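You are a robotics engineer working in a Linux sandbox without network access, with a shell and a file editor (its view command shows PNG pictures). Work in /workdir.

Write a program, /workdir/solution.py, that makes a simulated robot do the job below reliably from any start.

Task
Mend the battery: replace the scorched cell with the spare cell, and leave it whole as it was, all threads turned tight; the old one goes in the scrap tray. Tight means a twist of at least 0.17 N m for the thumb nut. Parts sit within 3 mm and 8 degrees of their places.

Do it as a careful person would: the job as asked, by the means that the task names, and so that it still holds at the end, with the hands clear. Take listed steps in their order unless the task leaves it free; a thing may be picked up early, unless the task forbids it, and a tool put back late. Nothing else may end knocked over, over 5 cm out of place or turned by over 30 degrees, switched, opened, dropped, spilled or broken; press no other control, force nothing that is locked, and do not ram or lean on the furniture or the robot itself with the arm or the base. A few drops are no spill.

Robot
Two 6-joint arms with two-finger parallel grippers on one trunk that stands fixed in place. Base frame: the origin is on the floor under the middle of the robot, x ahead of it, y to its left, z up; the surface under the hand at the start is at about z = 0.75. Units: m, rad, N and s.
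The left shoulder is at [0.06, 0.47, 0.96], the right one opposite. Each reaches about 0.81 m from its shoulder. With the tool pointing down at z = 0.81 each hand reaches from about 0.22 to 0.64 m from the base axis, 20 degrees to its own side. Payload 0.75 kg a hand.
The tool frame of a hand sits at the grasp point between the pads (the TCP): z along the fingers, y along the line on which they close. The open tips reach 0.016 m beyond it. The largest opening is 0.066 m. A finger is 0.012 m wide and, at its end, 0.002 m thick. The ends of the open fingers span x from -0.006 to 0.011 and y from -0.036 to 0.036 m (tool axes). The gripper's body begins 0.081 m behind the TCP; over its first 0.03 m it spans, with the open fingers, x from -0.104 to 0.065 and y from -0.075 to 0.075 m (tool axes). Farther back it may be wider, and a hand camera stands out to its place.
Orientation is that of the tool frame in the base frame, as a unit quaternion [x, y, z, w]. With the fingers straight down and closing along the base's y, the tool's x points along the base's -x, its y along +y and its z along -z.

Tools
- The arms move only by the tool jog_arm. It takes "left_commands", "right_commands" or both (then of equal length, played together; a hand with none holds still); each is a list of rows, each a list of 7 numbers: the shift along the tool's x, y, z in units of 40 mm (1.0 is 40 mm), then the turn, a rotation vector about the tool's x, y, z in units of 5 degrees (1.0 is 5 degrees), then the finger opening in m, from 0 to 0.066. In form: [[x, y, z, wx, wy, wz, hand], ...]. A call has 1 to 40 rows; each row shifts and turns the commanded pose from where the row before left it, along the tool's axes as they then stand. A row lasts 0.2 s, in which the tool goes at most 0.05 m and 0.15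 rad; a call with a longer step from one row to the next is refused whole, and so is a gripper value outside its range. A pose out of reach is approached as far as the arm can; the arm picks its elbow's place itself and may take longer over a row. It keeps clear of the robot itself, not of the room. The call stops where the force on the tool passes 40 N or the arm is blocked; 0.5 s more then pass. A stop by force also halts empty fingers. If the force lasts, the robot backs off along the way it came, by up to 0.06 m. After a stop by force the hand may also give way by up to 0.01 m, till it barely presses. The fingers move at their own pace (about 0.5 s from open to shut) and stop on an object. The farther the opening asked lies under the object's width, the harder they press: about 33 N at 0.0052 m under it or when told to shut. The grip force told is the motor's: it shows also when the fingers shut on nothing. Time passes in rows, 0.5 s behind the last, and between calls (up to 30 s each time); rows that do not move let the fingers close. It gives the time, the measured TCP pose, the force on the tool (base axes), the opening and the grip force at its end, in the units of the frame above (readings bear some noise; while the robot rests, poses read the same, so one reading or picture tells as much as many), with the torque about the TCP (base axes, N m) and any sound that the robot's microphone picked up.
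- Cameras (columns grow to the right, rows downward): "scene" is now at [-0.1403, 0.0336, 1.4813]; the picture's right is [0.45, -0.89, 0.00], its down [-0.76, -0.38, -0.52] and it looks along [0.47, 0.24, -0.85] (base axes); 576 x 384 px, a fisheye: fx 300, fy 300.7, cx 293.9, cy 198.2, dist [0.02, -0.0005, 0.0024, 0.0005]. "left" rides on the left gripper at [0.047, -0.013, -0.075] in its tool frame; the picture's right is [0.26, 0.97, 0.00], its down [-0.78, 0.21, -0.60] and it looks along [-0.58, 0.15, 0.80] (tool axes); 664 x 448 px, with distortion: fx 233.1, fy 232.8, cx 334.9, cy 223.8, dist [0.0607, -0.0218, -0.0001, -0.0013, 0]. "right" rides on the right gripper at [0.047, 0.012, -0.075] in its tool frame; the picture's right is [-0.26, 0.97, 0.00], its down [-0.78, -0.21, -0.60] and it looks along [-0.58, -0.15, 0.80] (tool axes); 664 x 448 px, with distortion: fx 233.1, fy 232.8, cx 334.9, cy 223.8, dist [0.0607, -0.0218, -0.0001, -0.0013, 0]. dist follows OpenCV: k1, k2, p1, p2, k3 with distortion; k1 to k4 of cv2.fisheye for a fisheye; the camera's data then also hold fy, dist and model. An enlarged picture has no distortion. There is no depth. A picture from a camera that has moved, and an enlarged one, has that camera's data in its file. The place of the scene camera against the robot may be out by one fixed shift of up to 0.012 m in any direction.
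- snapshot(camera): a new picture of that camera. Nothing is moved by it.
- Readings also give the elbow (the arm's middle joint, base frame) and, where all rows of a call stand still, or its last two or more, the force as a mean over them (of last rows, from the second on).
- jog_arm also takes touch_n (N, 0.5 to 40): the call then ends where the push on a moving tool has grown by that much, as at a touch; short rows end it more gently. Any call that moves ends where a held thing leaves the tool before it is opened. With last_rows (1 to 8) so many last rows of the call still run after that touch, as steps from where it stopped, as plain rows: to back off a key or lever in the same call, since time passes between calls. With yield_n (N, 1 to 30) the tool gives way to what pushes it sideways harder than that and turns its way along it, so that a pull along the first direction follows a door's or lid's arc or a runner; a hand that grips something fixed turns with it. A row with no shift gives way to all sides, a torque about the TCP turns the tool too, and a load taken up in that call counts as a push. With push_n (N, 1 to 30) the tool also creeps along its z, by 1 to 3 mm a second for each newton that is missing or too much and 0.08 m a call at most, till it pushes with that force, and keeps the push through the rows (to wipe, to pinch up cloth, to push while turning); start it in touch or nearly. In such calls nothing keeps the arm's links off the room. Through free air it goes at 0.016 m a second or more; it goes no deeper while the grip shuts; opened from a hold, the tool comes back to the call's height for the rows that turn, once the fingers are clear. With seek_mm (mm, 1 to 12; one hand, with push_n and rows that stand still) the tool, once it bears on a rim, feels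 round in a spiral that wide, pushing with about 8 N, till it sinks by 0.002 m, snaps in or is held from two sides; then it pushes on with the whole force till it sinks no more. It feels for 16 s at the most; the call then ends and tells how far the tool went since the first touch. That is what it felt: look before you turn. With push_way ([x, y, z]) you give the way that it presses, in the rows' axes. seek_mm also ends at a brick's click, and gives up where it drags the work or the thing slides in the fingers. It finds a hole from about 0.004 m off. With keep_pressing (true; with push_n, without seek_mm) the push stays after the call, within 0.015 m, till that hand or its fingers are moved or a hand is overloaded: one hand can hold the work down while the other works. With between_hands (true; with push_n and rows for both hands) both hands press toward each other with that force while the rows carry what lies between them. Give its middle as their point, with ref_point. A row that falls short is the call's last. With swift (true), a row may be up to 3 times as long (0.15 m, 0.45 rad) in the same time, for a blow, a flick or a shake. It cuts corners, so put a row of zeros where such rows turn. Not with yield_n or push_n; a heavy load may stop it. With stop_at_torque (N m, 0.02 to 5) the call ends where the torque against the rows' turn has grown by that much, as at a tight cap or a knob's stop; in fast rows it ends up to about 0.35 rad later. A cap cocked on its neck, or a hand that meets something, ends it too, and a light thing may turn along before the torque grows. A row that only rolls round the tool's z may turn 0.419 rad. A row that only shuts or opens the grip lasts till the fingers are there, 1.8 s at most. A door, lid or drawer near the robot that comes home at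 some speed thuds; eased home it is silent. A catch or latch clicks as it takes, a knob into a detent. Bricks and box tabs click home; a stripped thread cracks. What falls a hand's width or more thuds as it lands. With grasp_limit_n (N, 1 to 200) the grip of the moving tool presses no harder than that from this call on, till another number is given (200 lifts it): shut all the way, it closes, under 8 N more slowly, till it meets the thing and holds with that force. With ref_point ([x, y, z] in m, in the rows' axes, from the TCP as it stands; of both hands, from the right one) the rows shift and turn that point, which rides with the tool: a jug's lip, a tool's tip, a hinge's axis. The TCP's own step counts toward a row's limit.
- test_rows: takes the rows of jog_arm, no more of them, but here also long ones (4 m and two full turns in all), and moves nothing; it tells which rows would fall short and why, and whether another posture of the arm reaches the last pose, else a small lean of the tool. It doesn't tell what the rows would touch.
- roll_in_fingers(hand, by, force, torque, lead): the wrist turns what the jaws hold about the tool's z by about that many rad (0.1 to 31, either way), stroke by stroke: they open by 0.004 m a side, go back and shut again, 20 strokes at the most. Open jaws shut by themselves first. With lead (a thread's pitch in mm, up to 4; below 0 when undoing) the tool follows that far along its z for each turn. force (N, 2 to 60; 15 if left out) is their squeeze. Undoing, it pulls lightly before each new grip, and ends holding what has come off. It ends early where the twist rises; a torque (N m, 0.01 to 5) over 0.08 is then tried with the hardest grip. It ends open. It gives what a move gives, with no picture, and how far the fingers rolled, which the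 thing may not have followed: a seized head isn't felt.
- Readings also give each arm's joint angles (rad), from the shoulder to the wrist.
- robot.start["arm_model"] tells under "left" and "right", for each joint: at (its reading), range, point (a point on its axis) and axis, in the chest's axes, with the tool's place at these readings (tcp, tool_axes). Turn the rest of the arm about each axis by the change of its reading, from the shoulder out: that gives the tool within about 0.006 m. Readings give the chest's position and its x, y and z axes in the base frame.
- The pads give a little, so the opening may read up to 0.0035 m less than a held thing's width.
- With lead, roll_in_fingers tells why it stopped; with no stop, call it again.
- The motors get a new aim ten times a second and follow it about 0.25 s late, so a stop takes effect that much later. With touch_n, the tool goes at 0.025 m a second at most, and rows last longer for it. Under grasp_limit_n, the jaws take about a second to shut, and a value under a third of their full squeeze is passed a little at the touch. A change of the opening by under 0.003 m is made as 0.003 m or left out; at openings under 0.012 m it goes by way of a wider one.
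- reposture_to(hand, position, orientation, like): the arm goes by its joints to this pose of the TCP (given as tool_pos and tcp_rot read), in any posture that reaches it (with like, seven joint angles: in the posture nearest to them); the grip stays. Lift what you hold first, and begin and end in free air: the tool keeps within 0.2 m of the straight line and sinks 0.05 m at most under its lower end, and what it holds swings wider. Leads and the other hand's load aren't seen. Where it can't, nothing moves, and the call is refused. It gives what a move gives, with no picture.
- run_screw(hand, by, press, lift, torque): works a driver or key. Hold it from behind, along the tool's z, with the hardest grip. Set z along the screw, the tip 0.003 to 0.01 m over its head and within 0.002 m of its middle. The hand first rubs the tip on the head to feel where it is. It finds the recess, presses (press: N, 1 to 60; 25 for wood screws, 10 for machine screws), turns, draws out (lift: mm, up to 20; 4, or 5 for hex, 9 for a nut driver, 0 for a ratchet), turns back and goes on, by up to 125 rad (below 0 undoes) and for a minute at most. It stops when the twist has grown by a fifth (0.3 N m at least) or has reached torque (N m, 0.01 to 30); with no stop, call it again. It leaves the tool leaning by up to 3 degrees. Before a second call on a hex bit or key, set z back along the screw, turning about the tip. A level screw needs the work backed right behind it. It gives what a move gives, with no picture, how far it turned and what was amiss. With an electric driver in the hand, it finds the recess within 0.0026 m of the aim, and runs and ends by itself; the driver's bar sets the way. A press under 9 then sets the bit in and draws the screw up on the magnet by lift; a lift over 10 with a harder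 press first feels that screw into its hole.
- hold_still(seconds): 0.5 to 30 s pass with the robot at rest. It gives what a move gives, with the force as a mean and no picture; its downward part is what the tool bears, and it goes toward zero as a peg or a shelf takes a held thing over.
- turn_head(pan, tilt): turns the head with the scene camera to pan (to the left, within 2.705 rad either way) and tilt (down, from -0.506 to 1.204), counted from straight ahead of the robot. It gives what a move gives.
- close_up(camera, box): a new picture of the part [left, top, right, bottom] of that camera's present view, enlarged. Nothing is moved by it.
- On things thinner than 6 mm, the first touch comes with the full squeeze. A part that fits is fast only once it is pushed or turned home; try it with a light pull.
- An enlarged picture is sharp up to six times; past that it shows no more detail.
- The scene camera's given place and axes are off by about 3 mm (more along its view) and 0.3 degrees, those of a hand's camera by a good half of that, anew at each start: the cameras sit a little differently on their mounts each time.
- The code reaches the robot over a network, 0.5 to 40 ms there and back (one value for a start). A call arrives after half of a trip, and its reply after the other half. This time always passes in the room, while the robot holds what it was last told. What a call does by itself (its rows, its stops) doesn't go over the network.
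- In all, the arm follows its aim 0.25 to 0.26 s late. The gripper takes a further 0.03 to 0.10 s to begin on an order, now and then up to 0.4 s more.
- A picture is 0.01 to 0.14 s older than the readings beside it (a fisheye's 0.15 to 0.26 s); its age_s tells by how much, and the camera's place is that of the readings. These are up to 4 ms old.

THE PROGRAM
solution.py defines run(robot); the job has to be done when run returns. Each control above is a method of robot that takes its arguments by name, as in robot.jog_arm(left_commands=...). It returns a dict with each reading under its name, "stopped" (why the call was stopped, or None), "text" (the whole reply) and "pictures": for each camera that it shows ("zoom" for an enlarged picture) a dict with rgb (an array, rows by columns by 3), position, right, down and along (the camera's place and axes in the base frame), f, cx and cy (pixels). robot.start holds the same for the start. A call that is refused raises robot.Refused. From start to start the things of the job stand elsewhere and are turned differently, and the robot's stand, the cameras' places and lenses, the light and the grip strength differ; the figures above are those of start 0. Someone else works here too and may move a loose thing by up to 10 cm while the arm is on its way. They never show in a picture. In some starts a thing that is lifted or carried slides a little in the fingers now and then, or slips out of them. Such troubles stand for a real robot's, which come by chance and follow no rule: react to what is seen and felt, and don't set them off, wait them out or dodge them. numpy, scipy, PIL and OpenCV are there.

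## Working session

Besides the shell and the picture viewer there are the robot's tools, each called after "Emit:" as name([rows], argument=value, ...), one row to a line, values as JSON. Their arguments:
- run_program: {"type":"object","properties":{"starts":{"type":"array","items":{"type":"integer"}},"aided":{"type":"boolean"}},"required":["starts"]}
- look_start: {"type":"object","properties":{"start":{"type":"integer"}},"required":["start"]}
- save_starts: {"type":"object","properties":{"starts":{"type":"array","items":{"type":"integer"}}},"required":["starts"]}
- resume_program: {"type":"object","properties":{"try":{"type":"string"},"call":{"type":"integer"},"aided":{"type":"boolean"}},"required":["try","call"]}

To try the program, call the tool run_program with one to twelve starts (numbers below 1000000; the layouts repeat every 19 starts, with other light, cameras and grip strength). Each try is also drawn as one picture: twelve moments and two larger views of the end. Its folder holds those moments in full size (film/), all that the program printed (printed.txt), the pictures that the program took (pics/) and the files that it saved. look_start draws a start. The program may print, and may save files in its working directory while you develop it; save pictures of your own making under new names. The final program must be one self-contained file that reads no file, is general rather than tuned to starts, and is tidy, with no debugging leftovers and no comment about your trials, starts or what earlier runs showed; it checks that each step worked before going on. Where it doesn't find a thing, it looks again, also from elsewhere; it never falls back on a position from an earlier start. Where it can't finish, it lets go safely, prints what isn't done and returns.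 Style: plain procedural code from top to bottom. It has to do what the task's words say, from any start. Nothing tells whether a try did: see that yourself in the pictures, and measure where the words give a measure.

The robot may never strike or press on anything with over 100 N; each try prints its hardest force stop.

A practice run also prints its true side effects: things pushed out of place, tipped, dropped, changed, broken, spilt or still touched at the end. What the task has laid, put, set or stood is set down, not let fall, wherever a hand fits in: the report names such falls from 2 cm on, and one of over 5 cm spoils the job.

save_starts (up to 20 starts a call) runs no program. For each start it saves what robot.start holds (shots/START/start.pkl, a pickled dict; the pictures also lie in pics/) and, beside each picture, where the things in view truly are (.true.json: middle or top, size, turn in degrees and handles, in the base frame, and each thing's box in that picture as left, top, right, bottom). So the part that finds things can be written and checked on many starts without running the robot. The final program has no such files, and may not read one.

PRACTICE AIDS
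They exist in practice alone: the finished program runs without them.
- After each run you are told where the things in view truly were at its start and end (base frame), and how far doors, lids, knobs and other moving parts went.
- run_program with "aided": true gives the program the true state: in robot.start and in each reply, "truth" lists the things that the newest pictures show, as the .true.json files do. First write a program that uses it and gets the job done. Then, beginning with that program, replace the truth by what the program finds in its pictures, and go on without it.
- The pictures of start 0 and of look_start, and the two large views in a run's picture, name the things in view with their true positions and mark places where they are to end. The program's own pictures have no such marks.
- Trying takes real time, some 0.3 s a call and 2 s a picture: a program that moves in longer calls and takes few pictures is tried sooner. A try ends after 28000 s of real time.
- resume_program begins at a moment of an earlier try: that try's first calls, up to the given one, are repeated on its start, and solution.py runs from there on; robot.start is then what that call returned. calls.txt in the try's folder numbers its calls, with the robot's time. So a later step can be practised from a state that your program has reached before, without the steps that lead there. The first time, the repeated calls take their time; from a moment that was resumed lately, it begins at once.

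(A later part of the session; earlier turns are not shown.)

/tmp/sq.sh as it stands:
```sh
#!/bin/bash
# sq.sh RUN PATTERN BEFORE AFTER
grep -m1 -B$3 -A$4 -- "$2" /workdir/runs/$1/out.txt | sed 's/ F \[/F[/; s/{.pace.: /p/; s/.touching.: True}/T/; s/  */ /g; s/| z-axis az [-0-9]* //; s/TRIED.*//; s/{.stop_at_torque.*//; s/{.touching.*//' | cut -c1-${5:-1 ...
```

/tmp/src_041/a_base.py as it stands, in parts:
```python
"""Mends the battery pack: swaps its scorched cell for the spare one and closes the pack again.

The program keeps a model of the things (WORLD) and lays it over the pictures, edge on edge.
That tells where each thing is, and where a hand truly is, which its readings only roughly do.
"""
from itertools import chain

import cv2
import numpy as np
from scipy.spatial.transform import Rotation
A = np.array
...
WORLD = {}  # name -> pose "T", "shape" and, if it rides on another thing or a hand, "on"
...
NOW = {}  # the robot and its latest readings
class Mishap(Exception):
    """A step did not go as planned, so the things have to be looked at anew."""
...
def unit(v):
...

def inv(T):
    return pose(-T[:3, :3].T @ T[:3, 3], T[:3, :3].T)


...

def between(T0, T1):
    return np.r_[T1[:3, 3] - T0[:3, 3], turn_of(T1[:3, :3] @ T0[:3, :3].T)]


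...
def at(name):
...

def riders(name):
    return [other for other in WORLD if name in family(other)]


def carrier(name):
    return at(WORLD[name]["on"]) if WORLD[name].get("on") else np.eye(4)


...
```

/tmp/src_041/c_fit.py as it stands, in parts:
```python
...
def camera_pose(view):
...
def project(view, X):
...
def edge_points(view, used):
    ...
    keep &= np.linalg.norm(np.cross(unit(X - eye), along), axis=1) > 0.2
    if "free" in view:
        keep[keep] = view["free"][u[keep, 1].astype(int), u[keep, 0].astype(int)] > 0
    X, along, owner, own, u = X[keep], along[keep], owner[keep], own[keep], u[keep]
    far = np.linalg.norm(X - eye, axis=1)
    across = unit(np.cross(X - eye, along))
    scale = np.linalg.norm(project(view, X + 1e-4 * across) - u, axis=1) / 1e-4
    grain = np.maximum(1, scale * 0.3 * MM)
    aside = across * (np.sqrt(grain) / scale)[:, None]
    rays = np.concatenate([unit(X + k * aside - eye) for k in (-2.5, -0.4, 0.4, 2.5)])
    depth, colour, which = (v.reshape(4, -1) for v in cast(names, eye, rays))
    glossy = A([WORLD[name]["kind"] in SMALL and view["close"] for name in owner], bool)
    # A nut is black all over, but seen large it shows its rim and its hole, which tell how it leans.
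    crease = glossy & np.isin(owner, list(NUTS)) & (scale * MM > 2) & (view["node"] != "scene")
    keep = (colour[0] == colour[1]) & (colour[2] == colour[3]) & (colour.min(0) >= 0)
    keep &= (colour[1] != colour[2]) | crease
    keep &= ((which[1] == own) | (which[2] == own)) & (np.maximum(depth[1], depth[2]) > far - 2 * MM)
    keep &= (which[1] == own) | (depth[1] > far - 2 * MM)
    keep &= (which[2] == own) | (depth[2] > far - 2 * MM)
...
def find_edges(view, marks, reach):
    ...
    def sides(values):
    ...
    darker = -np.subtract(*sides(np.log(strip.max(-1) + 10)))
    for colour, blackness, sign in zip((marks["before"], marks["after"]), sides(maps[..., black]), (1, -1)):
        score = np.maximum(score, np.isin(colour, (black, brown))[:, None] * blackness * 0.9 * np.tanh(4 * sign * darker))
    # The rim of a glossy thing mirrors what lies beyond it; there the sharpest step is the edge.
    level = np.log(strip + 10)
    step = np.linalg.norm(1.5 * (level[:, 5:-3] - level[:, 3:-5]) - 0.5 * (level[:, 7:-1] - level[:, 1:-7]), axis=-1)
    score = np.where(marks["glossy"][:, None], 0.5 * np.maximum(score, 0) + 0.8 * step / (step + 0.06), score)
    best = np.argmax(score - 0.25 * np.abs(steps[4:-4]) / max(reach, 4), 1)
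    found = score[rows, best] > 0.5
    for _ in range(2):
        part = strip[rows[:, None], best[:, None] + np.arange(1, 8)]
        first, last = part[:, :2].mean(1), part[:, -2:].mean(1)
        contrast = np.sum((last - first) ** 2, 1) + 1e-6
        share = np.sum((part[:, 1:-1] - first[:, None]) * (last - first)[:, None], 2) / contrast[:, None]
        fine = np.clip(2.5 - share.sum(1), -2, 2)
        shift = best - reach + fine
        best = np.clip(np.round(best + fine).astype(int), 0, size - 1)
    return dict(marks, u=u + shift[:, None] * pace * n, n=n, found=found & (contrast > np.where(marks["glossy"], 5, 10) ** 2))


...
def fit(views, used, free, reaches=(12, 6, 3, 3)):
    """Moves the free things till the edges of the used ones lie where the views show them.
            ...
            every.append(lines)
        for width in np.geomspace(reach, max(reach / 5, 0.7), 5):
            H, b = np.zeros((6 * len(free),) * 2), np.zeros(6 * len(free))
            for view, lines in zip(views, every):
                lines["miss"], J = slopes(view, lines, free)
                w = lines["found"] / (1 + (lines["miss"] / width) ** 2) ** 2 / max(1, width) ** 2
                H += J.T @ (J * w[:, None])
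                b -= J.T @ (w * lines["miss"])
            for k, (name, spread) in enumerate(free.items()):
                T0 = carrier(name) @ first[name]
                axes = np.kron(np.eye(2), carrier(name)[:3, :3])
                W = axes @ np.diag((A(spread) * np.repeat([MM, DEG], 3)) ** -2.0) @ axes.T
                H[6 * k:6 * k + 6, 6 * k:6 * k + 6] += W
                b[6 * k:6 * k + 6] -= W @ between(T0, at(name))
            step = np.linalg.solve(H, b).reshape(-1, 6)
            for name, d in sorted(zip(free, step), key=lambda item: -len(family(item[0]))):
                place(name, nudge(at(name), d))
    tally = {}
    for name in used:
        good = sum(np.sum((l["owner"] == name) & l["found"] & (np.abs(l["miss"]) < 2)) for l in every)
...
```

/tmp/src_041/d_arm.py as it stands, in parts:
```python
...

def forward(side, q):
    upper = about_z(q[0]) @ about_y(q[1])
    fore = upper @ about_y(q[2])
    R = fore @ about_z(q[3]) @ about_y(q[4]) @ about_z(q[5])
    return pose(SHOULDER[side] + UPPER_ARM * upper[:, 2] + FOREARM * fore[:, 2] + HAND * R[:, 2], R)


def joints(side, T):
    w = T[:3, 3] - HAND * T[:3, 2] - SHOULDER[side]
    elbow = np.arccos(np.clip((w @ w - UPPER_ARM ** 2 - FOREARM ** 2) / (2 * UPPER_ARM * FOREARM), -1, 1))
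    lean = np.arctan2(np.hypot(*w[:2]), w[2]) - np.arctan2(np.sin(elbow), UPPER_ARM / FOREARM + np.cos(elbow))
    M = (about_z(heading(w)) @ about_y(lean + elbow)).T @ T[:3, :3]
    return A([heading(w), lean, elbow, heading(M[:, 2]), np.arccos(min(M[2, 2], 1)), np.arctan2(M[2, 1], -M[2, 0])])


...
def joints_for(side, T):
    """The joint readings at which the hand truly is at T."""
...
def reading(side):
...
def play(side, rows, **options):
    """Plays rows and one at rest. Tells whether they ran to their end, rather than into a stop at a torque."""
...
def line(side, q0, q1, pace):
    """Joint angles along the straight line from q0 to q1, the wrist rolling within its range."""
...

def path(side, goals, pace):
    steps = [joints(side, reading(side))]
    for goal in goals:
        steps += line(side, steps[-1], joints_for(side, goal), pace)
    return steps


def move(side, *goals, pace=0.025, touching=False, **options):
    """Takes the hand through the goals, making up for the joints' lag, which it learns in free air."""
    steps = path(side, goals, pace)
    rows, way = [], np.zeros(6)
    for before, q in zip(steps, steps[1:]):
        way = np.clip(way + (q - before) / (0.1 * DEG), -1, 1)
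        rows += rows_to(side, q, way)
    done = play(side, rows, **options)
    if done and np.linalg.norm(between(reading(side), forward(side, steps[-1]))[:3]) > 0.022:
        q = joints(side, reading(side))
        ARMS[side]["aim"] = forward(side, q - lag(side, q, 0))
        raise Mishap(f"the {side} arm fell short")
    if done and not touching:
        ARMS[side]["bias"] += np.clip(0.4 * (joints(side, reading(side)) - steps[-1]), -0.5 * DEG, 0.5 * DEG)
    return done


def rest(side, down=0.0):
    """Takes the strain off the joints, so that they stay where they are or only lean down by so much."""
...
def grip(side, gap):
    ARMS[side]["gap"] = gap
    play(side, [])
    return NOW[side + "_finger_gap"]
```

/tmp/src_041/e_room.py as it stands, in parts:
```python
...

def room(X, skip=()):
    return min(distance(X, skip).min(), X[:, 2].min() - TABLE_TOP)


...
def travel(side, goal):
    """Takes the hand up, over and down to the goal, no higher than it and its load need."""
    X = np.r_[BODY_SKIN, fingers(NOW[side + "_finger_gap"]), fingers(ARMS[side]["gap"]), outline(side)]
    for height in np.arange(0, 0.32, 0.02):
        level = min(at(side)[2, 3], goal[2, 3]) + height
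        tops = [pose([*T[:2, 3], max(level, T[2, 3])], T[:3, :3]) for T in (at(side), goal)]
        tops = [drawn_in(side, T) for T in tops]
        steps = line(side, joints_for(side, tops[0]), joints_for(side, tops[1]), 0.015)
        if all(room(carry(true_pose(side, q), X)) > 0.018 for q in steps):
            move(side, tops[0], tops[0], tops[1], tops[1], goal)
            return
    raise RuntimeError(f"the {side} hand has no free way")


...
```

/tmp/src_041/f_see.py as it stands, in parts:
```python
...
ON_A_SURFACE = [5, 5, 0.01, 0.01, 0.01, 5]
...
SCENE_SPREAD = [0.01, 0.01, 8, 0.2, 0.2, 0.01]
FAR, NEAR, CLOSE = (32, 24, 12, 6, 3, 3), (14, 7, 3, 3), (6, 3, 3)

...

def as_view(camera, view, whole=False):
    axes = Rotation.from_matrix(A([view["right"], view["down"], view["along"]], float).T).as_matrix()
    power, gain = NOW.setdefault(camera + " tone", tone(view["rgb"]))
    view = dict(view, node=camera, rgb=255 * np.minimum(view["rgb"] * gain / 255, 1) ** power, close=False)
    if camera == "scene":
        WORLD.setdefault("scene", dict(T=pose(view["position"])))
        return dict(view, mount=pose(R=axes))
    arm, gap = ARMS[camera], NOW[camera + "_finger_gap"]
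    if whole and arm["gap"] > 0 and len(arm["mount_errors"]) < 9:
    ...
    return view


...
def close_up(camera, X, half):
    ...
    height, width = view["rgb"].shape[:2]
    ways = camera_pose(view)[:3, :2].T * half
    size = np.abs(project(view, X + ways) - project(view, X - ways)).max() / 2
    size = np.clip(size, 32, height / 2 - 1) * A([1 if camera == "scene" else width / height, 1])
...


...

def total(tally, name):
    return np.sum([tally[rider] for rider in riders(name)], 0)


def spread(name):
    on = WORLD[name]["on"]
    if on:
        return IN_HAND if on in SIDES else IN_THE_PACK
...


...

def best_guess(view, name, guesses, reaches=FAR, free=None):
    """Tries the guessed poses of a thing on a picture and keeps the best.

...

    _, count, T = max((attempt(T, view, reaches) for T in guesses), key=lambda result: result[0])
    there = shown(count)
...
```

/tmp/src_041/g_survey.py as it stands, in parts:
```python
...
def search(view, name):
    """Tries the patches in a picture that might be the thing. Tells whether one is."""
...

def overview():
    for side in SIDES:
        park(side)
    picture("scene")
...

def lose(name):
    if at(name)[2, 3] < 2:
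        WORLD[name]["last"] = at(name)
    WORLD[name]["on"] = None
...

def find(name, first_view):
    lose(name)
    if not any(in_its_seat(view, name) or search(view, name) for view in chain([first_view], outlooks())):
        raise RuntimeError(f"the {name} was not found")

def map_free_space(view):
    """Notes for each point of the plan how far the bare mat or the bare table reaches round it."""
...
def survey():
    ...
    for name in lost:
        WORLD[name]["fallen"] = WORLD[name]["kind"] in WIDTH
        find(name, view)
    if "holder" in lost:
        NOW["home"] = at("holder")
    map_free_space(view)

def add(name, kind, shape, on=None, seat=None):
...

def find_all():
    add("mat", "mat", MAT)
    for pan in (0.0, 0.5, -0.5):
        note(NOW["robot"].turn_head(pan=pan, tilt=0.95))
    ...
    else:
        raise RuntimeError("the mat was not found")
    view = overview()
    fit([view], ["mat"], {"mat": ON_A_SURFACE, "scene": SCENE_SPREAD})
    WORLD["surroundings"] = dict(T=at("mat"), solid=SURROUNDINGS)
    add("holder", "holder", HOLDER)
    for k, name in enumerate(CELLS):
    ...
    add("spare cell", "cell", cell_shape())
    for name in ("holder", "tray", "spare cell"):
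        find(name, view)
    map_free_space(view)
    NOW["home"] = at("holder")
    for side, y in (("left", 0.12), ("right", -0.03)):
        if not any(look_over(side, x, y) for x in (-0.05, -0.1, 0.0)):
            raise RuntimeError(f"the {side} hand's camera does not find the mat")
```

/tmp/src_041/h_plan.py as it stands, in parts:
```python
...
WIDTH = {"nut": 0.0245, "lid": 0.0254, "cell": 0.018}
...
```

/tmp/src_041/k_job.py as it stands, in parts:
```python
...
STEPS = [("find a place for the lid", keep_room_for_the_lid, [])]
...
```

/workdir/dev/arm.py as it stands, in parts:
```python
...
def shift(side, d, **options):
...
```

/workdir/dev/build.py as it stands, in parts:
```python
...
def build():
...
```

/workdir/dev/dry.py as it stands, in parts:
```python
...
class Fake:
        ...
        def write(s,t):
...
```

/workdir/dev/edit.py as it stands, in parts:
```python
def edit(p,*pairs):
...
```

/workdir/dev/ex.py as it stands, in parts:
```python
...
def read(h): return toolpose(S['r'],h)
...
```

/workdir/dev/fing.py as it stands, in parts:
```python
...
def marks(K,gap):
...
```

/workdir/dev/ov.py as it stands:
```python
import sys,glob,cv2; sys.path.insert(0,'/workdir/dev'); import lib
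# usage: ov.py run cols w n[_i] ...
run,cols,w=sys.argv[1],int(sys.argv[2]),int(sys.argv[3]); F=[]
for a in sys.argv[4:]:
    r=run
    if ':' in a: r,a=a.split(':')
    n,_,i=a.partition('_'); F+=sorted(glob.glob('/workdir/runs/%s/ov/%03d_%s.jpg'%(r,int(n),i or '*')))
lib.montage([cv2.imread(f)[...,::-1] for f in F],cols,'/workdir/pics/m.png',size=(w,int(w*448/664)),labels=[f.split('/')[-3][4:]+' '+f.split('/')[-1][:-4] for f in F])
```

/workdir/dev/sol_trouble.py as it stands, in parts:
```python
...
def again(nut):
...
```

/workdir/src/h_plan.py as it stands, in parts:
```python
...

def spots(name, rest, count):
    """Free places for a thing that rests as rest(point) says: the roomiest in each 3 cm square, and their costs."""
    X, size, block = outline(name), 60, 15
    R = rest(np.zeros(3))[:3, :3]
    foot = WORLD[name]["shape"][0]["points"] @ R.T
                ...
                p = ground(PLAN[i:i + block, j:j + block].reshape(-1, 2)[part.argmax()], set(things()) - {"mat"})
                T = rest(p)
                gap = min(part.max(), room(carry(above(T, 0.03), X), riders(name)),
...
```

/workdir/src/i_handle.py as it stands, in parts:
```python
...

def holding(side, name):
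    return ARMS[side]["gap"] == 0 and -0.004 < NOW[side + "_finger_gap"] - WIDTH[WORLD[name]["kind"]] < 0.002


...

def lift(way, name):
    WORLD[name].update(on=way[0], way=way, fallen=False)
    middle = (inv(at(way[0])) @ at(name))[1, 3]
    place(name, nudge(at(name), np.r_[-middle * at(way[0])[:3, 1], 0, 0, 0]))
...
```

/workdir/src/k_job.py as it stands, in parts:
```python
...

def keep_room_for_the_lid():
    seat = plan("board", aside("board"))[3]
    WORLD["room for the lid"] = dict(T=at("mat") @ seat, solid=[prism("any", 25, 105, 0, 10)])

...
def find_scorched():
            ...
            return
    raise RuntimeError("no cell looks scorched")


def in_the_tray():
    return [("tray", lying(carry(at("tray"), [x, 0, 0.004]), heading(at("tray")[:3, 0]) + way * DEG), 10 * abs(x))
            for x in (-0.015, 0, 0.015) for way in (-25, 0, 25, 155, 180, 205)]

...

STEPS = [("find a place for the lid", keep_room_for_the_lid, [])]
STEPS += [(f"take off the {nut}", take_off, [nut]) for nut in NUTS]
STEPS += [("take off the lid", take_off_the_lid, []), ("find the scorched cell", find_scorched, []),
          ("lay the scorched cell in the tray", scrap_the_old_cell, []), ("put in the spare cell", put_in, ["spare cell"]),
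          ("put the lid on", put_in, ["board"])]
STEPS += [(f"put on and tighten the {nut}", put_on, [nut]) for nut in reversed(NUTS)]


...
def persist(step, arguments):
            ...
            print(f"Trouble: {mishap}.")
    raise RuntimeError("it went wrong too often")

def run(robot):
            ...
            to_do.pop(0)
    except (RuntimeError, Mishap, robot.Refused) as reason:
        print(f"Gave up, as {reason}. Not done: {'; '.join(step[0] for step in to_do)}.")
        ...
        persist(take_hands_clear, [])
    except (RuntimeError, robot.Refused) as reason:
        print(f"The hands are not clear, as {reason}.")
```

```bash
cd /workdir && export OMP_NUM_THREADS=1; python dev/sum.py 042; /tmp/sq.sh 042_start119 "Trouble" 10 10 220; echo; /tmp/sq.sh 042_start122 "Trouble" 5 16 200
```

```text
110 L15 spare>m spare>m spare>h Fmax 16
111 L16 scorched>m*1 spare>h*1 Fmax 16
113 L18 spare>h*1 board>h*1 Fmax 20
114 L0 spare>h Fmax 16
115 L1 spare>h Fmax 13
117 L3 spare>h Fmax 17
118 L4 spare>h*2 board>h*2 Fmax 16
119 L5 spare>m spare>h*1 Fmax 17
120 L6 spare>m spare>h*1 Fmax 16
122 L8 spare>h Fmax 17
125 L11 spare>h Nred>h*1 Fmax 16
126 L12 spare>m spare>m spare>h*1 Fmax 15
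 588 811.0 CHECKPOINT put_on_Nblack calls 588
 588 811.0 STEP put_on nut on the red post
 588 811.0 ROOM nut on the red post left [ -20. -126.7 29.3]
 588 811.0 PLAN nut on the red post 1 left from (391.0 90.1 777.6 yaw -75 lean -20 q [-45 47 86 -21 30 45]) to holder (442.9 31.1 867.8 yaw 29 lean -20 q [-55 64 34 18 80 -88]) True cpu 0.4
 588 811.0 REACH left nut on the red post
 588 811.0 travel right (256.6 -332.3 1090.0 yaw 35 lean -0 q [ 35 -11 95 -2 94 2])
 589 817.4 move right 5 miss [ 1.9 -3.9 0.2 0.4 -0.6 0.2]F[5.3 5.8 3.6] Tz -0.00 gap 40.4 
 589 817.4 travel left (391.0 90.1 817.6 yaw -75 lean -20 q [-45 42 85 -19 36 41])
 590 822.2 move left 5 miss [-2.7 0.3 0.2 0.4 0.3 0. ]F[-5.2 6.4 2.3] Tz 0.04 gap 66.0 
 591 822.2 look#143 left d [ 0.4 -1.7 -1.2 -0.1 -0.6 -0. ] holder[ 0.6 0.1 0. 0. -0. -0.2] | mat 138/141 holder 440/512 first 4/4 fourth 13/13 board 25/39 cover 77/84 Nred 0/94 Nblack 38/38
 591 822.2 PRINT Trouble: the nut on the red post is not where it was thought to be.
 591 822.2 RECOVER
 591 822.2 travel left (256.6 332.3 1090.0 yaw -35 lean -0 q [-34 -11 95 -2 96 0])
 592 827.7 move left 5 miss [ 1.9 -1.6 -0.3 -0.6 0.3 -0.4]F[ 1. -1. -5.] Tz 0.04 gap 66.0 
 594 827.7 guess#144 mat True (433.2 -25.3 756.0 pol 0.0, x az 0.9) mat 241/282 
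 594 827.7 guess#145 holder True (450.6 -53.9 756.0 pol 0.0, x az 1.7) holder 557/635 first 7/11 second 8/11 fourth 10/12 board 5/32 cover 82/99 Nblack 60/60 spare 9/11 
 595 827.7 guess#146 nut on the red post False (0.0 0.0 9000.0 pol 0.0, x az -0.0) 
 595 827.7 guess#147 tray True (396.4 285.2 750.0 pol 0.0, x az 81.3) tray 46/46 
 596 827.7 guess#148 nut on the red post False (0.0 0.0 9000.0 pol 0.0, x az -0.0) 
 597 827.7 guess#149 nut on the red post True (473.0 123.2 762.7 pol 3.8, x az -6.1) Nred 31/61 
 597 827.7 PLAN nut on the red post 80 left from (472.5 123.6 783.2 yaw -45 lean -0 q [-39 60 55 -2 65 5]) to mat (396.7 93.9 776.5 yaw -15 lean 4 q [-47 57 64 -5 62 -31]) True cpu 2.7

 183 242.8 move right 1 miss [ 0.3 -0.3 -0.1 0. -0. -0. ]F[-1.5 -3.7 -1.2] Tz -0.06 gap 42.0 p0.01}
 184 243.7 rest right 0.0 moved [0. 0.2 0.1] dq [ 0. 0. -0.1 0. 0.1 0. ] cmd [ 0.3 -0.9 -0.2] bias [-0.1 -0.3 0. -0.1 0.2 0.1]
 185 244.6 grip right 0F[ -7.7 -10.4 -0.4] Tz -0.01 gap 24.7
 185 244.6 LIFT board
 186 244.6 STOPPED jog_arm stopped in row 6 (right hand): the held thing left the tool; the commanded pose is now the measured one
 186 246.6 PRINT Trouble: the right arm was stopped in row 6 (right hand): the held thing left the tool; the commanded pose is now the measured one.
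 186 246.6 RECOVER
 187 248.0 grip right 0.015F[4.8 6.9 2.5] Tz 0.01 gap 14.9
 187 248.0 travel right (256.6 -332.3 1090.0 yaw 35 lean -0 q [ 35 -12 96 1 96 2])
 188 253.4 move right 5 miss [-0.2 0.2 2.5 0.5 -0.2 0. ]F[6.1 5.1 4.1] Tz 0.04 gap 14.9 
 190 253.4 guess#50 mat True (380.1 20.7 756.0 pol 0.0, x az -0.1) mat 259/286 
 190 253.4 guess#51 holder True (401.8 -9.5 756.0 pol 0.0, x az 0.3) holder 577/719 first 5/100 second 4/37 third 0/96 fourth 4/36 
 191 253.4 guess#52 nut on the red post True (344.2 139.5 756.0 pol 0.0, x az 156.1) Nred 61/61 
 192 253.4 guess#53 nut on the black post True (253.3 -96.2 750.0 pol 0.0, x az -145.2) Nblack 61/61 
 192 253.4 guess#54 tray True (330.7 343.1 750.0 pol 0.0, x az 102.3) tray 46/46 
 193 253.4 guess#55 spare cell True (316.9 78.9 788.5 pol 0.0, x az 3.4) spare 147/162 
 193 253.4 guess#56 board True (401.7 -9.8 830.3 pol 0.1, x az 0.3) board 2/28 cover 90/104 
 193 253.4 PLAN board 26 right from (404.3 -9.8 859.8 yaw 0 lean 0 q [53 63 34 1 83 55]) to mat (258.5 42.0 779.5 yaw 0 lean -0 q [69 62 52 0 66 71]) True cpu 0.3
 193 253.4 REACH right board
 193 253.4 travel right (404.3 -9.8 899.8 yaw 0 lean 0 q [53 62 28 1 89 55])
 194 260.5 move right 5 miss [-1.7 -0.1 -1. -0.3 0.2 0.2]F[-12.3 -15.4 -1.8] Tz 0.00 gap 42.0 
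 195 260.5 look#57 right d [-1.1 -0.3 0.1 0. -0.2 0.1] holder[ 1.6 0.2 -0. 0. -0. 1. ] board[-0.4 -0.2 1.5 0. 0.3 -0.2] | mat 80/80 holder 273/289 board 96/111 cover 73/74
```

```bash
cd /workdir && export OMP_NUM_THREADS=1; python dev/ov.py 042_start119 3 440 143_0 146_0 149_0; grep -h "SOUND" runs/042_start119/out.txt runs/040_start135/out.txt runs/040_start131/out.txt| cut -c1-200 | head; grep "Nred [0-9]" runs/042_start119/out.txt | awk '$1>400 && $1<600' | sed 's/ d \[.*Nred /  Nred /; s/  */ /g' | cut -c1-42 | tail -4; sed -n '589,591p' runs/042_start119/calls.txt | cut -c1-300
```

```text
 588 811.0 look#142 right Nred 59/62 Nblac
 591 822.2 look#143 left Nred 0/94 Nblack 
 597 827.7 guess#149 nut on the red post T
 599 837.2 look#150 left Nred 55/55
589 817.4 s jog_arm
590 822.2 s jog_arm
591 822.2 s snapshot
```

View /workdir/pics/m.png

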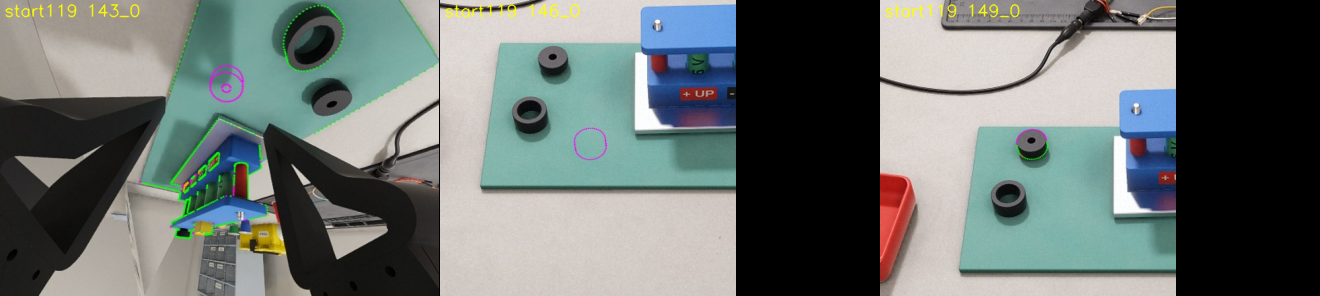

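```bash
cd /workdir && python - <<'EOF'
import glob,re,numpy as np
rows=[]
for r in sorted(glob.glob('runs/03[57]_*')+glob.glob('runs/04[02]_*')):
    cur=None
    for l in open(r+'/out.txt'):
        if 'TIGHTEN' in l: cur=[]; rows.append((r[5:],l.split()[-2],cur))
        if 'RELEASE' in l: cur=None
        m=re.search(r'sweep (-?\d+) (-?\d+) -> (-?\d+) .* Tz (-?[\d.]+) gap ([\d.]+)',l)
        if m and cur is not None and float(m[5])<30 and abs(int(m[2])-int(m[3]))<7: cur.append(-float(m[4])/np.cos(np.radians(int(m[1]))))
M=np.array([max(c) if c else 0 for *_,c in rows]); N=np.array([len(c) for *_,c in rows]); Lst=np.array([np.median(c[-4:]) if c else 0 for *_,c in rows])
np.set_printoptions(precision=2,linewidth=200)
print(len(rows),'max',np.percentile(M,[0,5,25,50,75,100]),'last',np.percentile(Lst,[0,5,25,50,75,100]),'notches',np.percentile(N,[0,5,25,50,75,95,100]))
for i in list(np.argsort(M)[:5])+list(np.argsort(-N)[:4]): print(rows[i][:2],np.array(rows[i][2]))
EOF
grep -l SOUND runs/03[57]_*/out.txt runs/04[02]_*/out.txt | wc -l; grep -h SOUND runs/03[57]_*/out.txt runs/04[02]_*/out.txt | cut -c14-150 | sort | uniq -c | head
```

```text
99 max [0.   0.   0.43 0.47 0.5  0.58] last [0.   0.   0.27 0.36 0.45 0.54] notches [ 0.   0.   8.   9.  11.  14.4 44. ]
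('035_start211', 'red') []
('037_start230', 'black') []
('035_start220', 'red') []
('035_start218', 'black') []
('037_start264', 'red') []
('040_start131', 'red') [-0.02 -0.03  0.   -0.05 -0.02 -0.03 -0.02 -0.14  0.06 -0.02 -0.05  0.02 -0.01  0.07  0.03  0.06  0.09  0.09  0.2   0.14  0.13  0.1   0.08  0.14  0.08  0.1   0.06  0.1   0.09  0.03 -0.    0.03  0.06
  0.08  0.23  0.08  0.28  0.39  0.31  0.45  0.33  0.23  0.17  0.14]
('040_start132', 'red') [ 0.04 -0.04  0.05 -0.07 -0.16 -0.01 -0.01  0.05 -0.06  0.02  0.01 -0.01 -0.11 -0.05 -0.02 -0.09 -0.05 -0.05 -0.   -0.03 -0.02 -0.03 -0.07 -0.04 -0.06  0.06  0.06  0.03  0.05  0.02  0.02  0.04  0.16
  0.14  0.19  0.3   0.36  0.47  0.43  0.36  0.33  0.23  0.11]
('040_start112', 'red') [-0.1  -0.1  -0.12  0.04 -0.04 -0.06 -0.1  -0.01 -0.01  0.09  0.11  0.1   0.01  0.06 -0.01 -0.06  0.06 -0.    0.09 -0.06  0.04 -0.06 -0.    0.09  0.07  0.15  0.33  0.28  0.26  0.21  0.31  0.26  0.27]
('040_start116', 'red') [-0.08 -0.   -0.09 -0.03  0.02  0.01 -0.02 -0.05 -0.04 -0.04  0.01 -0.06 -0.02  0.02  0.09  0.11  0.11  0.14  0.1   0.13  0.16  0.22  0.29  0.37  0.36  0.41  0.43  0.39  0.32  0.29]
0
```

View /workdir/runs/040_start131/film.png

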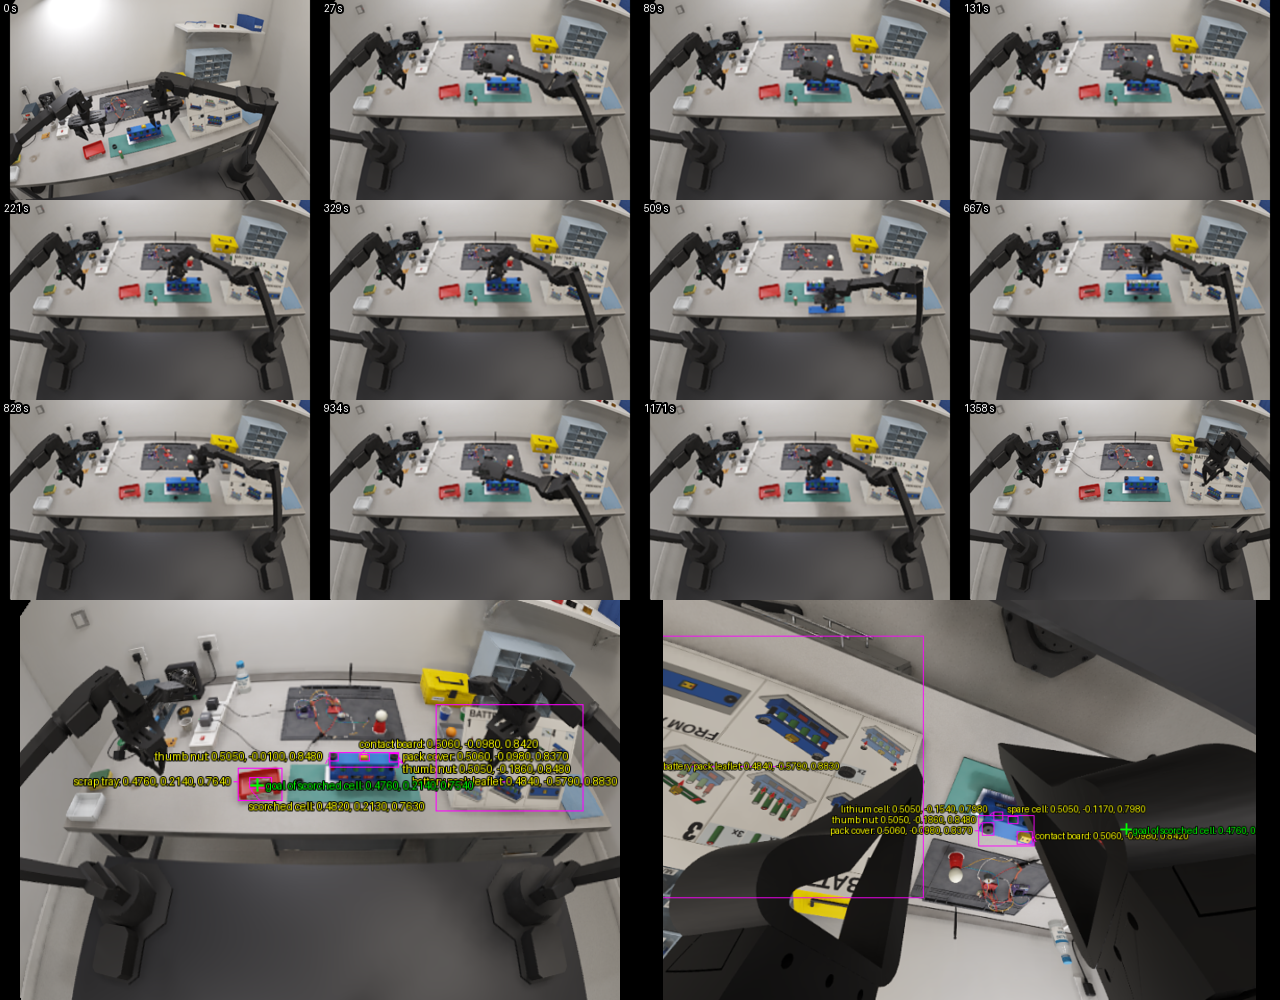

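```bash
cd /workdir && awk 'length>120 {print FILENAME":"FNR": "$0}' src/*.py; python - <<'EOF'
import ast,sys,re
sys.path.insert(0,'dev'); import build
s=build.build(); t=ast.parse(s)
names=[n.name for n in t.body if isinstance(n,ast.FunctionDef)]
for n in t.body:
    if isinstance(n,ast.Assign):
        for x in ast.walk(n.targets[0]):
            if isinstance(x,ast.Name): names.append(x.id)
print('unused',[n for n in names if len(re.findall(r'\b%s\b'%n,s))<2])
top=set(names)
for f in t.body:
    if isinstance(f,ast.FunctionDef):
        stores={x.id for x in ast.walk(f) if isinstance(x,ast.Name) and isinstance(x.ctx,ast.Store)}|{a.arg for x in ast.walk(f) if isinstance(x,ast.arguments) for a in x.args}
        loads={x.id for x in ast.walk(f) if isinstance(x,ast.Name) and isinstance(x.ctx,ast.Load)}
        if stores&top: print('shadows',f.name,stores&top)
        if stores-loads-{'_'}: print('unused local',f.name,stores-loads-{'_'})
print('no doc',[f.name for f in t.body if isinstance(f,ast.FunctionDef) and not ast.get_docstring(f) and len(f.body)>2])
EOF
```

```text
src/c_fit.py:159:         score = np.maximum(score, np.isin(colour, (black, brown))[:, None] * blackness * 0.9 * np.tanh(4 * sign * darker))
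src/c_fit.py:174:     return dict(marks, u=u + shift[:, None] * pace * n, n=n, found=found & (contrast > np.where(marks["glossy"], 5, 10) ** 2))
src/k_job.py:83:           ("lay the scorched cell in the tray", scrap_the_old_cell, []), ("put in the spare cell", put_in, ["spare cell"]),
unused ['run']
shadows edge_points {'aside'}
shadows find_edges {'reach'}
shadows fit {'spread', 'reach'}
shadows mount_error {'reach'}
shadows close_up {'ways'}
shadows best_guess {'guesses'}
shadows spots {'rest'}
no doc ['pose', 'forward', 'joints', 'path', 'grip', 'as_view', 'spread', 'overview', 'lose', 'find_all', 'lift', 'scrap_the_old_cell', 'run']
```

```bash
cd /workdir && export OMP_NUM_THREADS=1 && cat > /tmp/e45.py <<'EOF'
exec(open('dev/edit.py').read())
edit('src/a_base.py',
('''"""Mends the battery pack: swaps its scorched cell for the spare one and closes the pack again.

The program keeps a model of the things (WORLD) and lays it over the pictures, edge on edge.
That tells where each thing is, and where a hand truly is, which its readings only roughly do.
"""''','''"""Mends the battery pack: swaps its scorched cell for the spare one and closes the pack again.

The program keeps a model of the things (WORLD) and lays it over the pictures, edge on edge.
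That tells where each thing is, and where a hand truly is, which its readings only roughly do.
The job itself is the list STEPS near the end. A step that goes wrong raises Mishap; the things
are then looked at anew and the step is taken up again.

Poses are 4 x 4 matrices in the base frame; lengths are in m and angles in rad unless noted.
"""'''),
('''def inv(T):''','''def inv(T):'''),
('''def between(T0, T1):
''','''def between(T0, T1):
    """The nudge that takes T0 to T1."""
'''),
('''def riders(name):
''','''def riders(name):
    """The thing and all that rides on it."""
'''),
('''def carrier(name):
''','''def carrier(name):
    """The pose of what a thing rides on."""
'''))
edit('src/c_fit.py',
('''    aside = across * (np.sqrt(grain) / scale)[:, None]
    rays = np.concatenate([unit(X + k * aside - eye) for k in (-2.5, -0.4, 0.4, 2.5)])
''','''    # Rays to either side of each point tell whether it is hidden, and which colours meet there.
    sideways = across * (np.sqrt(grain) / scale)[:, None]
    rays = np.concatenate([unit(X + k * sideways - eye) for k in (-2.5, -0.4, 0.4, 2.5)])
'''),
('''        score = np.maximum(score, np.isin(colour, (black, brown))[:, None] * blackness * 0.9 * np.tanh(4 * sign * darker))
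''','''        dark = np.isin(colour, (black, brown))[:, None]
        score = np.maximum(score, dark * blackness * 0.9 * np.tanh(4 * sign * darker))
'''),
('''    found = score[rows, best] > 0.5
    for _ in range(2):
''','''    found = score[rows, best] > 0.5
    # The blend of the two colours across the edge places it to a fraction of a pixel.
    for _ in range(2):
'''),
('''    return dict(marks, u=u + shift[:, None] * pace * n, n=n, found=found & (contrast > np.where(marks["glossy"], 5, 10) ** 2))
''','''    found &= contrast > np.where(marks["glossy"], 5, 10) ** 2
    return dict(marks, u=u + shift[:, None] * pace * n, n=n, found=found)
'''),
('''(name, spread) in enumerate(free.items())''','''(name, play_room) in enumerate(free.items())'''.replace('play_room','leeway')),
('''(A(spread) * np.repeat''','''(A(leeway) * np.repeat'''))
import re
for f in ('src/c_fit.py','src/f_see.py'):
    s=open(f).read()
    s=re.sub(r'\breach\b','span',s); s=s.replace('reaches','spans')
    open(f,'w').write(s)
for f in ('src/i_handle.py',):
    s=open(f).read(); s=s.replace('reaches','spans'); open(f,'w').write(s)
edit('src/f_see.py',
('''FAR, NEAR, CLOSE = ''','''# How many pixels from its expected place an edge is sought, round after round.
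FAR, NEAR, CLOSE = '''),
('''    ways = camera_pose(view)[:3, :2].T * half
    size = np.abs(project(view, X + ways) - project(view, X - ways)).max() / 2''','''    sideways = camera_pose(view)[:3, :2].T * half
    size = np.abs(project(view, X + sideways) - project(view, X - sideways)).max() / 2'''),
('''def best_guess(view, name, guesses, spans''','''def best_guess(view, name, poses, spans'''),
('''for T in guesses), key''','''for T in poses), key'''),
('''def as_view(camera, view, whole=False):
''','''def as_view(camera, view, whole=False):
    """A picture made ready for fitting. A hand camera's first whole pictures also measure its mount."""
'''),
('''def spread(name):
''','''def spread(name):
    """How far a thing may be off its pose in the model, by how it rests."""
'''),
('''def total(tally, name):
''','''def total(tally, name):
    """The edge points found and sought on a thing and on all that rides on it."""
'''))
edit('src/h_plan.py',
('''def spots(name, rest, count):
    """Free places for a thing that rests as rest(point) says: the roomiest in each 3 cm square, and their costs."""''',
'''def spots(name, posed, count):
    """Free places for a thing that rests as posed(point) says: the roomiest in each 3 cm square, and their costs."""'''),
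('''R = rest(np.zeros(3))''','''R = posed(np.zeros(3))'''),('''T = rest(p)''','''T = posed(p)'''))
edit('src/d_arm.py',
('''def forward(side, q):
''','''def forward(side, q):
    """The hand's pose at these joint angles."""
'''),
('''def joints(side, T):
''','''def joints(side, T):
    """The joint angles for this pose of the hand, with the elbow up."""
'''),
('''def path(side, goals, pace):
    steps = [joints(side, reading(side))]
    for goal in goals:
        steps += line(side, steps[-1], joints_for(side, goal), pace)
    return steps


''',''),
('''    steps = path(side, goals, pace)
''','''    steps = [joints(side, reading(side))]
    for goal in goals:
        steps += line(side, steps[-1], joints_for(side, goal), pace)
'''),
('''    play(side, [])
    return NOW[side + "_finger_gap"]
''','''    play(side, [])
'''))
edit('src/e_room.py',
('''    raise RuntimeError(f"the {side} hand has no free way")''','''    raise Mishap(f"the {side} hand has no free way")'''),
('''def room(X, skip=()):
''','''def room(X, skip=()):
    """How near the points come to the things or to the table."""
'''))
edit('src/g_survey.py',
('''def overview():
''','''def overview():
    """The scene camera's enlarged picture of the work place, with the hands out of its way."""
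'''),
('''def lose(name):
''','''def lose(name):
    """Takes a thing out of the model till it is found again."""
'''),
('''def find(name, first_view):
''','''def find(name, first_view):
    """Searches for a thing in a picture, and if it is not there, from other sides."""
'''),
('''        raise RuntimeError(f"the {name} was not found")''','''        raise Mishap(f"the {name} was not found")'''),
('''        WORLD[name]["fallen"] = WORLD[name]["kind"] in WIDTH
        find(name, view)
    if "holder" in lost:
        NOW["home"] = at("holder")
''','''        WORLD[name]["fallen"] = WORLD[name]["kind"] in WIDTH and "last" in WORLD[name]
        find(name, view)
        if name == "holder":
            NOW["home"] = at("holder")
'''),
('''def find_all():
    add("mat", "mat", MAT)
''','''def find_the_mat():
    """Turns the head till the scene camera shows the mat, from which all else is measured."""
    add("mat", "mat", MAT)
'''),
('''        raise RuntimeError("the mat was not found")
    view = overview()
    fit([view], ["mat"], {"mat": ON_A_SURFACE, "scene": SCENE_SPREAD})
    WORLD["surroundings"] = dict(T=at("mat"), solid=SURROUNDINGS)
    add("holder"''','''        raise Mishap("the mat was not found")
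    fit([overview()], ["mat"], {"mat": ON_A_SURFACE, "scene": SCENE_SPREAD})
    WORLD["surroundings"] = dict(T=at("mat"), solid=SURROUNDINGS)


def add_the_things():
    """Puts the closed pack, the tray and the spare cell into the model, with their places still unknown."""
    add("holder"'''),
('''    for name in ("holder", "tray", "spare cell"):
        find(name, view)
    map_free_space(view)
    NOW["home"] = at("holder")
    for side, y in''','''

def measure_the_hands():
    """Has each hand look at the mat from high up, to learn how far its readings are off."""
    for side, y in'''),
('''            raise RuntimeError(f"the {side} hand's camera does not find the mat")''','''            raise Mishap(f"the {side} hand's camera does not find the mat")'''))
edit('src/i_handle.py',
('''def lift(way, name):
''','''def lift(way, name):
    """Lifts a grasped thing and measures how it sits in the fingers; way is the side and the hold."""
'''),
('''def holding(side, name):
''','''def holding(side, name):
    """Whether the shut fingers stand as far apart as the thing is wide."""
'''))
edit('src/k_job.py',
('''    raise RuntimeError("no cell looks scorched")''','''    raise Mishap("no cell looks scorched")'''),
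('''def keep_room_for_the_lid():
''','''def keep_room_for_the_lid():
    """Sets a place aside for the lid, so that the nuts are not put there."""
'''),
('''def in_the_tray():
''','''def in_the_tray():
    """The goals for the old cell: lying along the tray, near its middle."""
'''),
('''STEPS = [("find a place for the lid", keep_room_for_the_lid, [])]
STEPS += [(f"take off the {nut}", take_off, [nut]) for nut in NUTS]
STEPS += [("take off the lid", take_off_the_lid, []), ("find the scorched cell", find_scorched, []),
          ("lay the scorched cell in the tray", scrap_the_old_cell, []), ("put in the spare cell", put_in, ["spare cell"]),
          ("put the lid on", put_in, ["board"])]
STEPS += [(f"put on and tighten the {nut}", put_on, [nut]) for nut in reversed(NUTS)]
''','''STEPS = [("find the things", survey, []),
         ("measure the hands", measure_the_hands, []),
         ("find a place for the lid", keep_room_for_the_lid, []),
         *[(f"take off the {nut}", take_off, [nut]) for nut in NUTS],
         ("take off the lid", take_off_the_lid, []),
         ("find the scorched cell", find_scorched, []),
         ("lay the scorched cell in the tray", scrap_the_old_cell, []),
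         ("put in the spare cell", put_in, ["spare cell"]),
         ("put the lid on", put_in, ["board"]),
         *[(f"put on and tighten the {nut}", put_on, [nut]) for nut in reversed(NUTS)]]
'''),
('''    raise RuntimeError("it went wrong too often")''','''    raise Mishap("it went wrong too often")'''),
('''        find_all()
''','''        find_the_mat()
        add_the_things()
'''),
('''    except (RuntimeError, Mishap, robot.Refused) as reason:''','''    except (Mishap, robot.Refused) as reason:'''),
('''    except (RuntimeError, robot.Refused) as reason:''','''    except (Mishap, robot.Refused) as reason:'''))
s=open('src/g_survey.py').read().replace('reaches=FAR','spans=FAR'); open('src/g_survey.py','w').write(s)
EOF
python /tmp/e45.py; grep -n "reaches\|RuntimeError" src/*.py; grep -n "span" src/*.py | grep '#\|"""'; grep -n "find_all\|STEPS\|reaches\|path" dev/dry.py dev/dbg.py dev/sol_move.py
```

```text
src/g_survey.py:141:    """Notes for each point of the plan how far the bare mat or the bare table reaches round it."""
src/c_fit.py:136:    """Looks for each edge point within span steps across its edge; gives the lines found."""
dev/dry.py:2:import sys; sys.path.insert(0,'/workdir/dev')
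dev/dry.py:24:def dry(path,job,quiet=True):
dev/dry.py:25:    restore(path); dbg.keep=lambda *a:0
dev/dbg.py:4:sys.path.insert(0,'/workdir/dev')
dev/dbg.py:90:def restore(path,robot=None):
dev/dbg.py:91:    st=pickle.load(open(path,'rb')); ARMS.update(st['arms']); NOW.update(st['now']); S['calls']=st['calls']
dev/dbg.py:104:def load_views(path):
dev/dbg.py:105:    d=pickle.load(open(path,'rb'))
dev/dbg.py:144:def resume(robot,path,first):
dev/dbg.py:145:    restore(path,None); NOW['robot']=robot
dev/dbg.py:148:    core.begin=lambda r:None; core.find_all=lambda:None
dev/dbg.py:149:    core.STEPS[:]=core.STEPS[first:]
dev/dbg.py:154:wrap('find_all',None,lambda r,c: checkpoint('found'))
dev/sol_move.py:1:import sys; sys.path.insert(0,'/workdir/dev')
```

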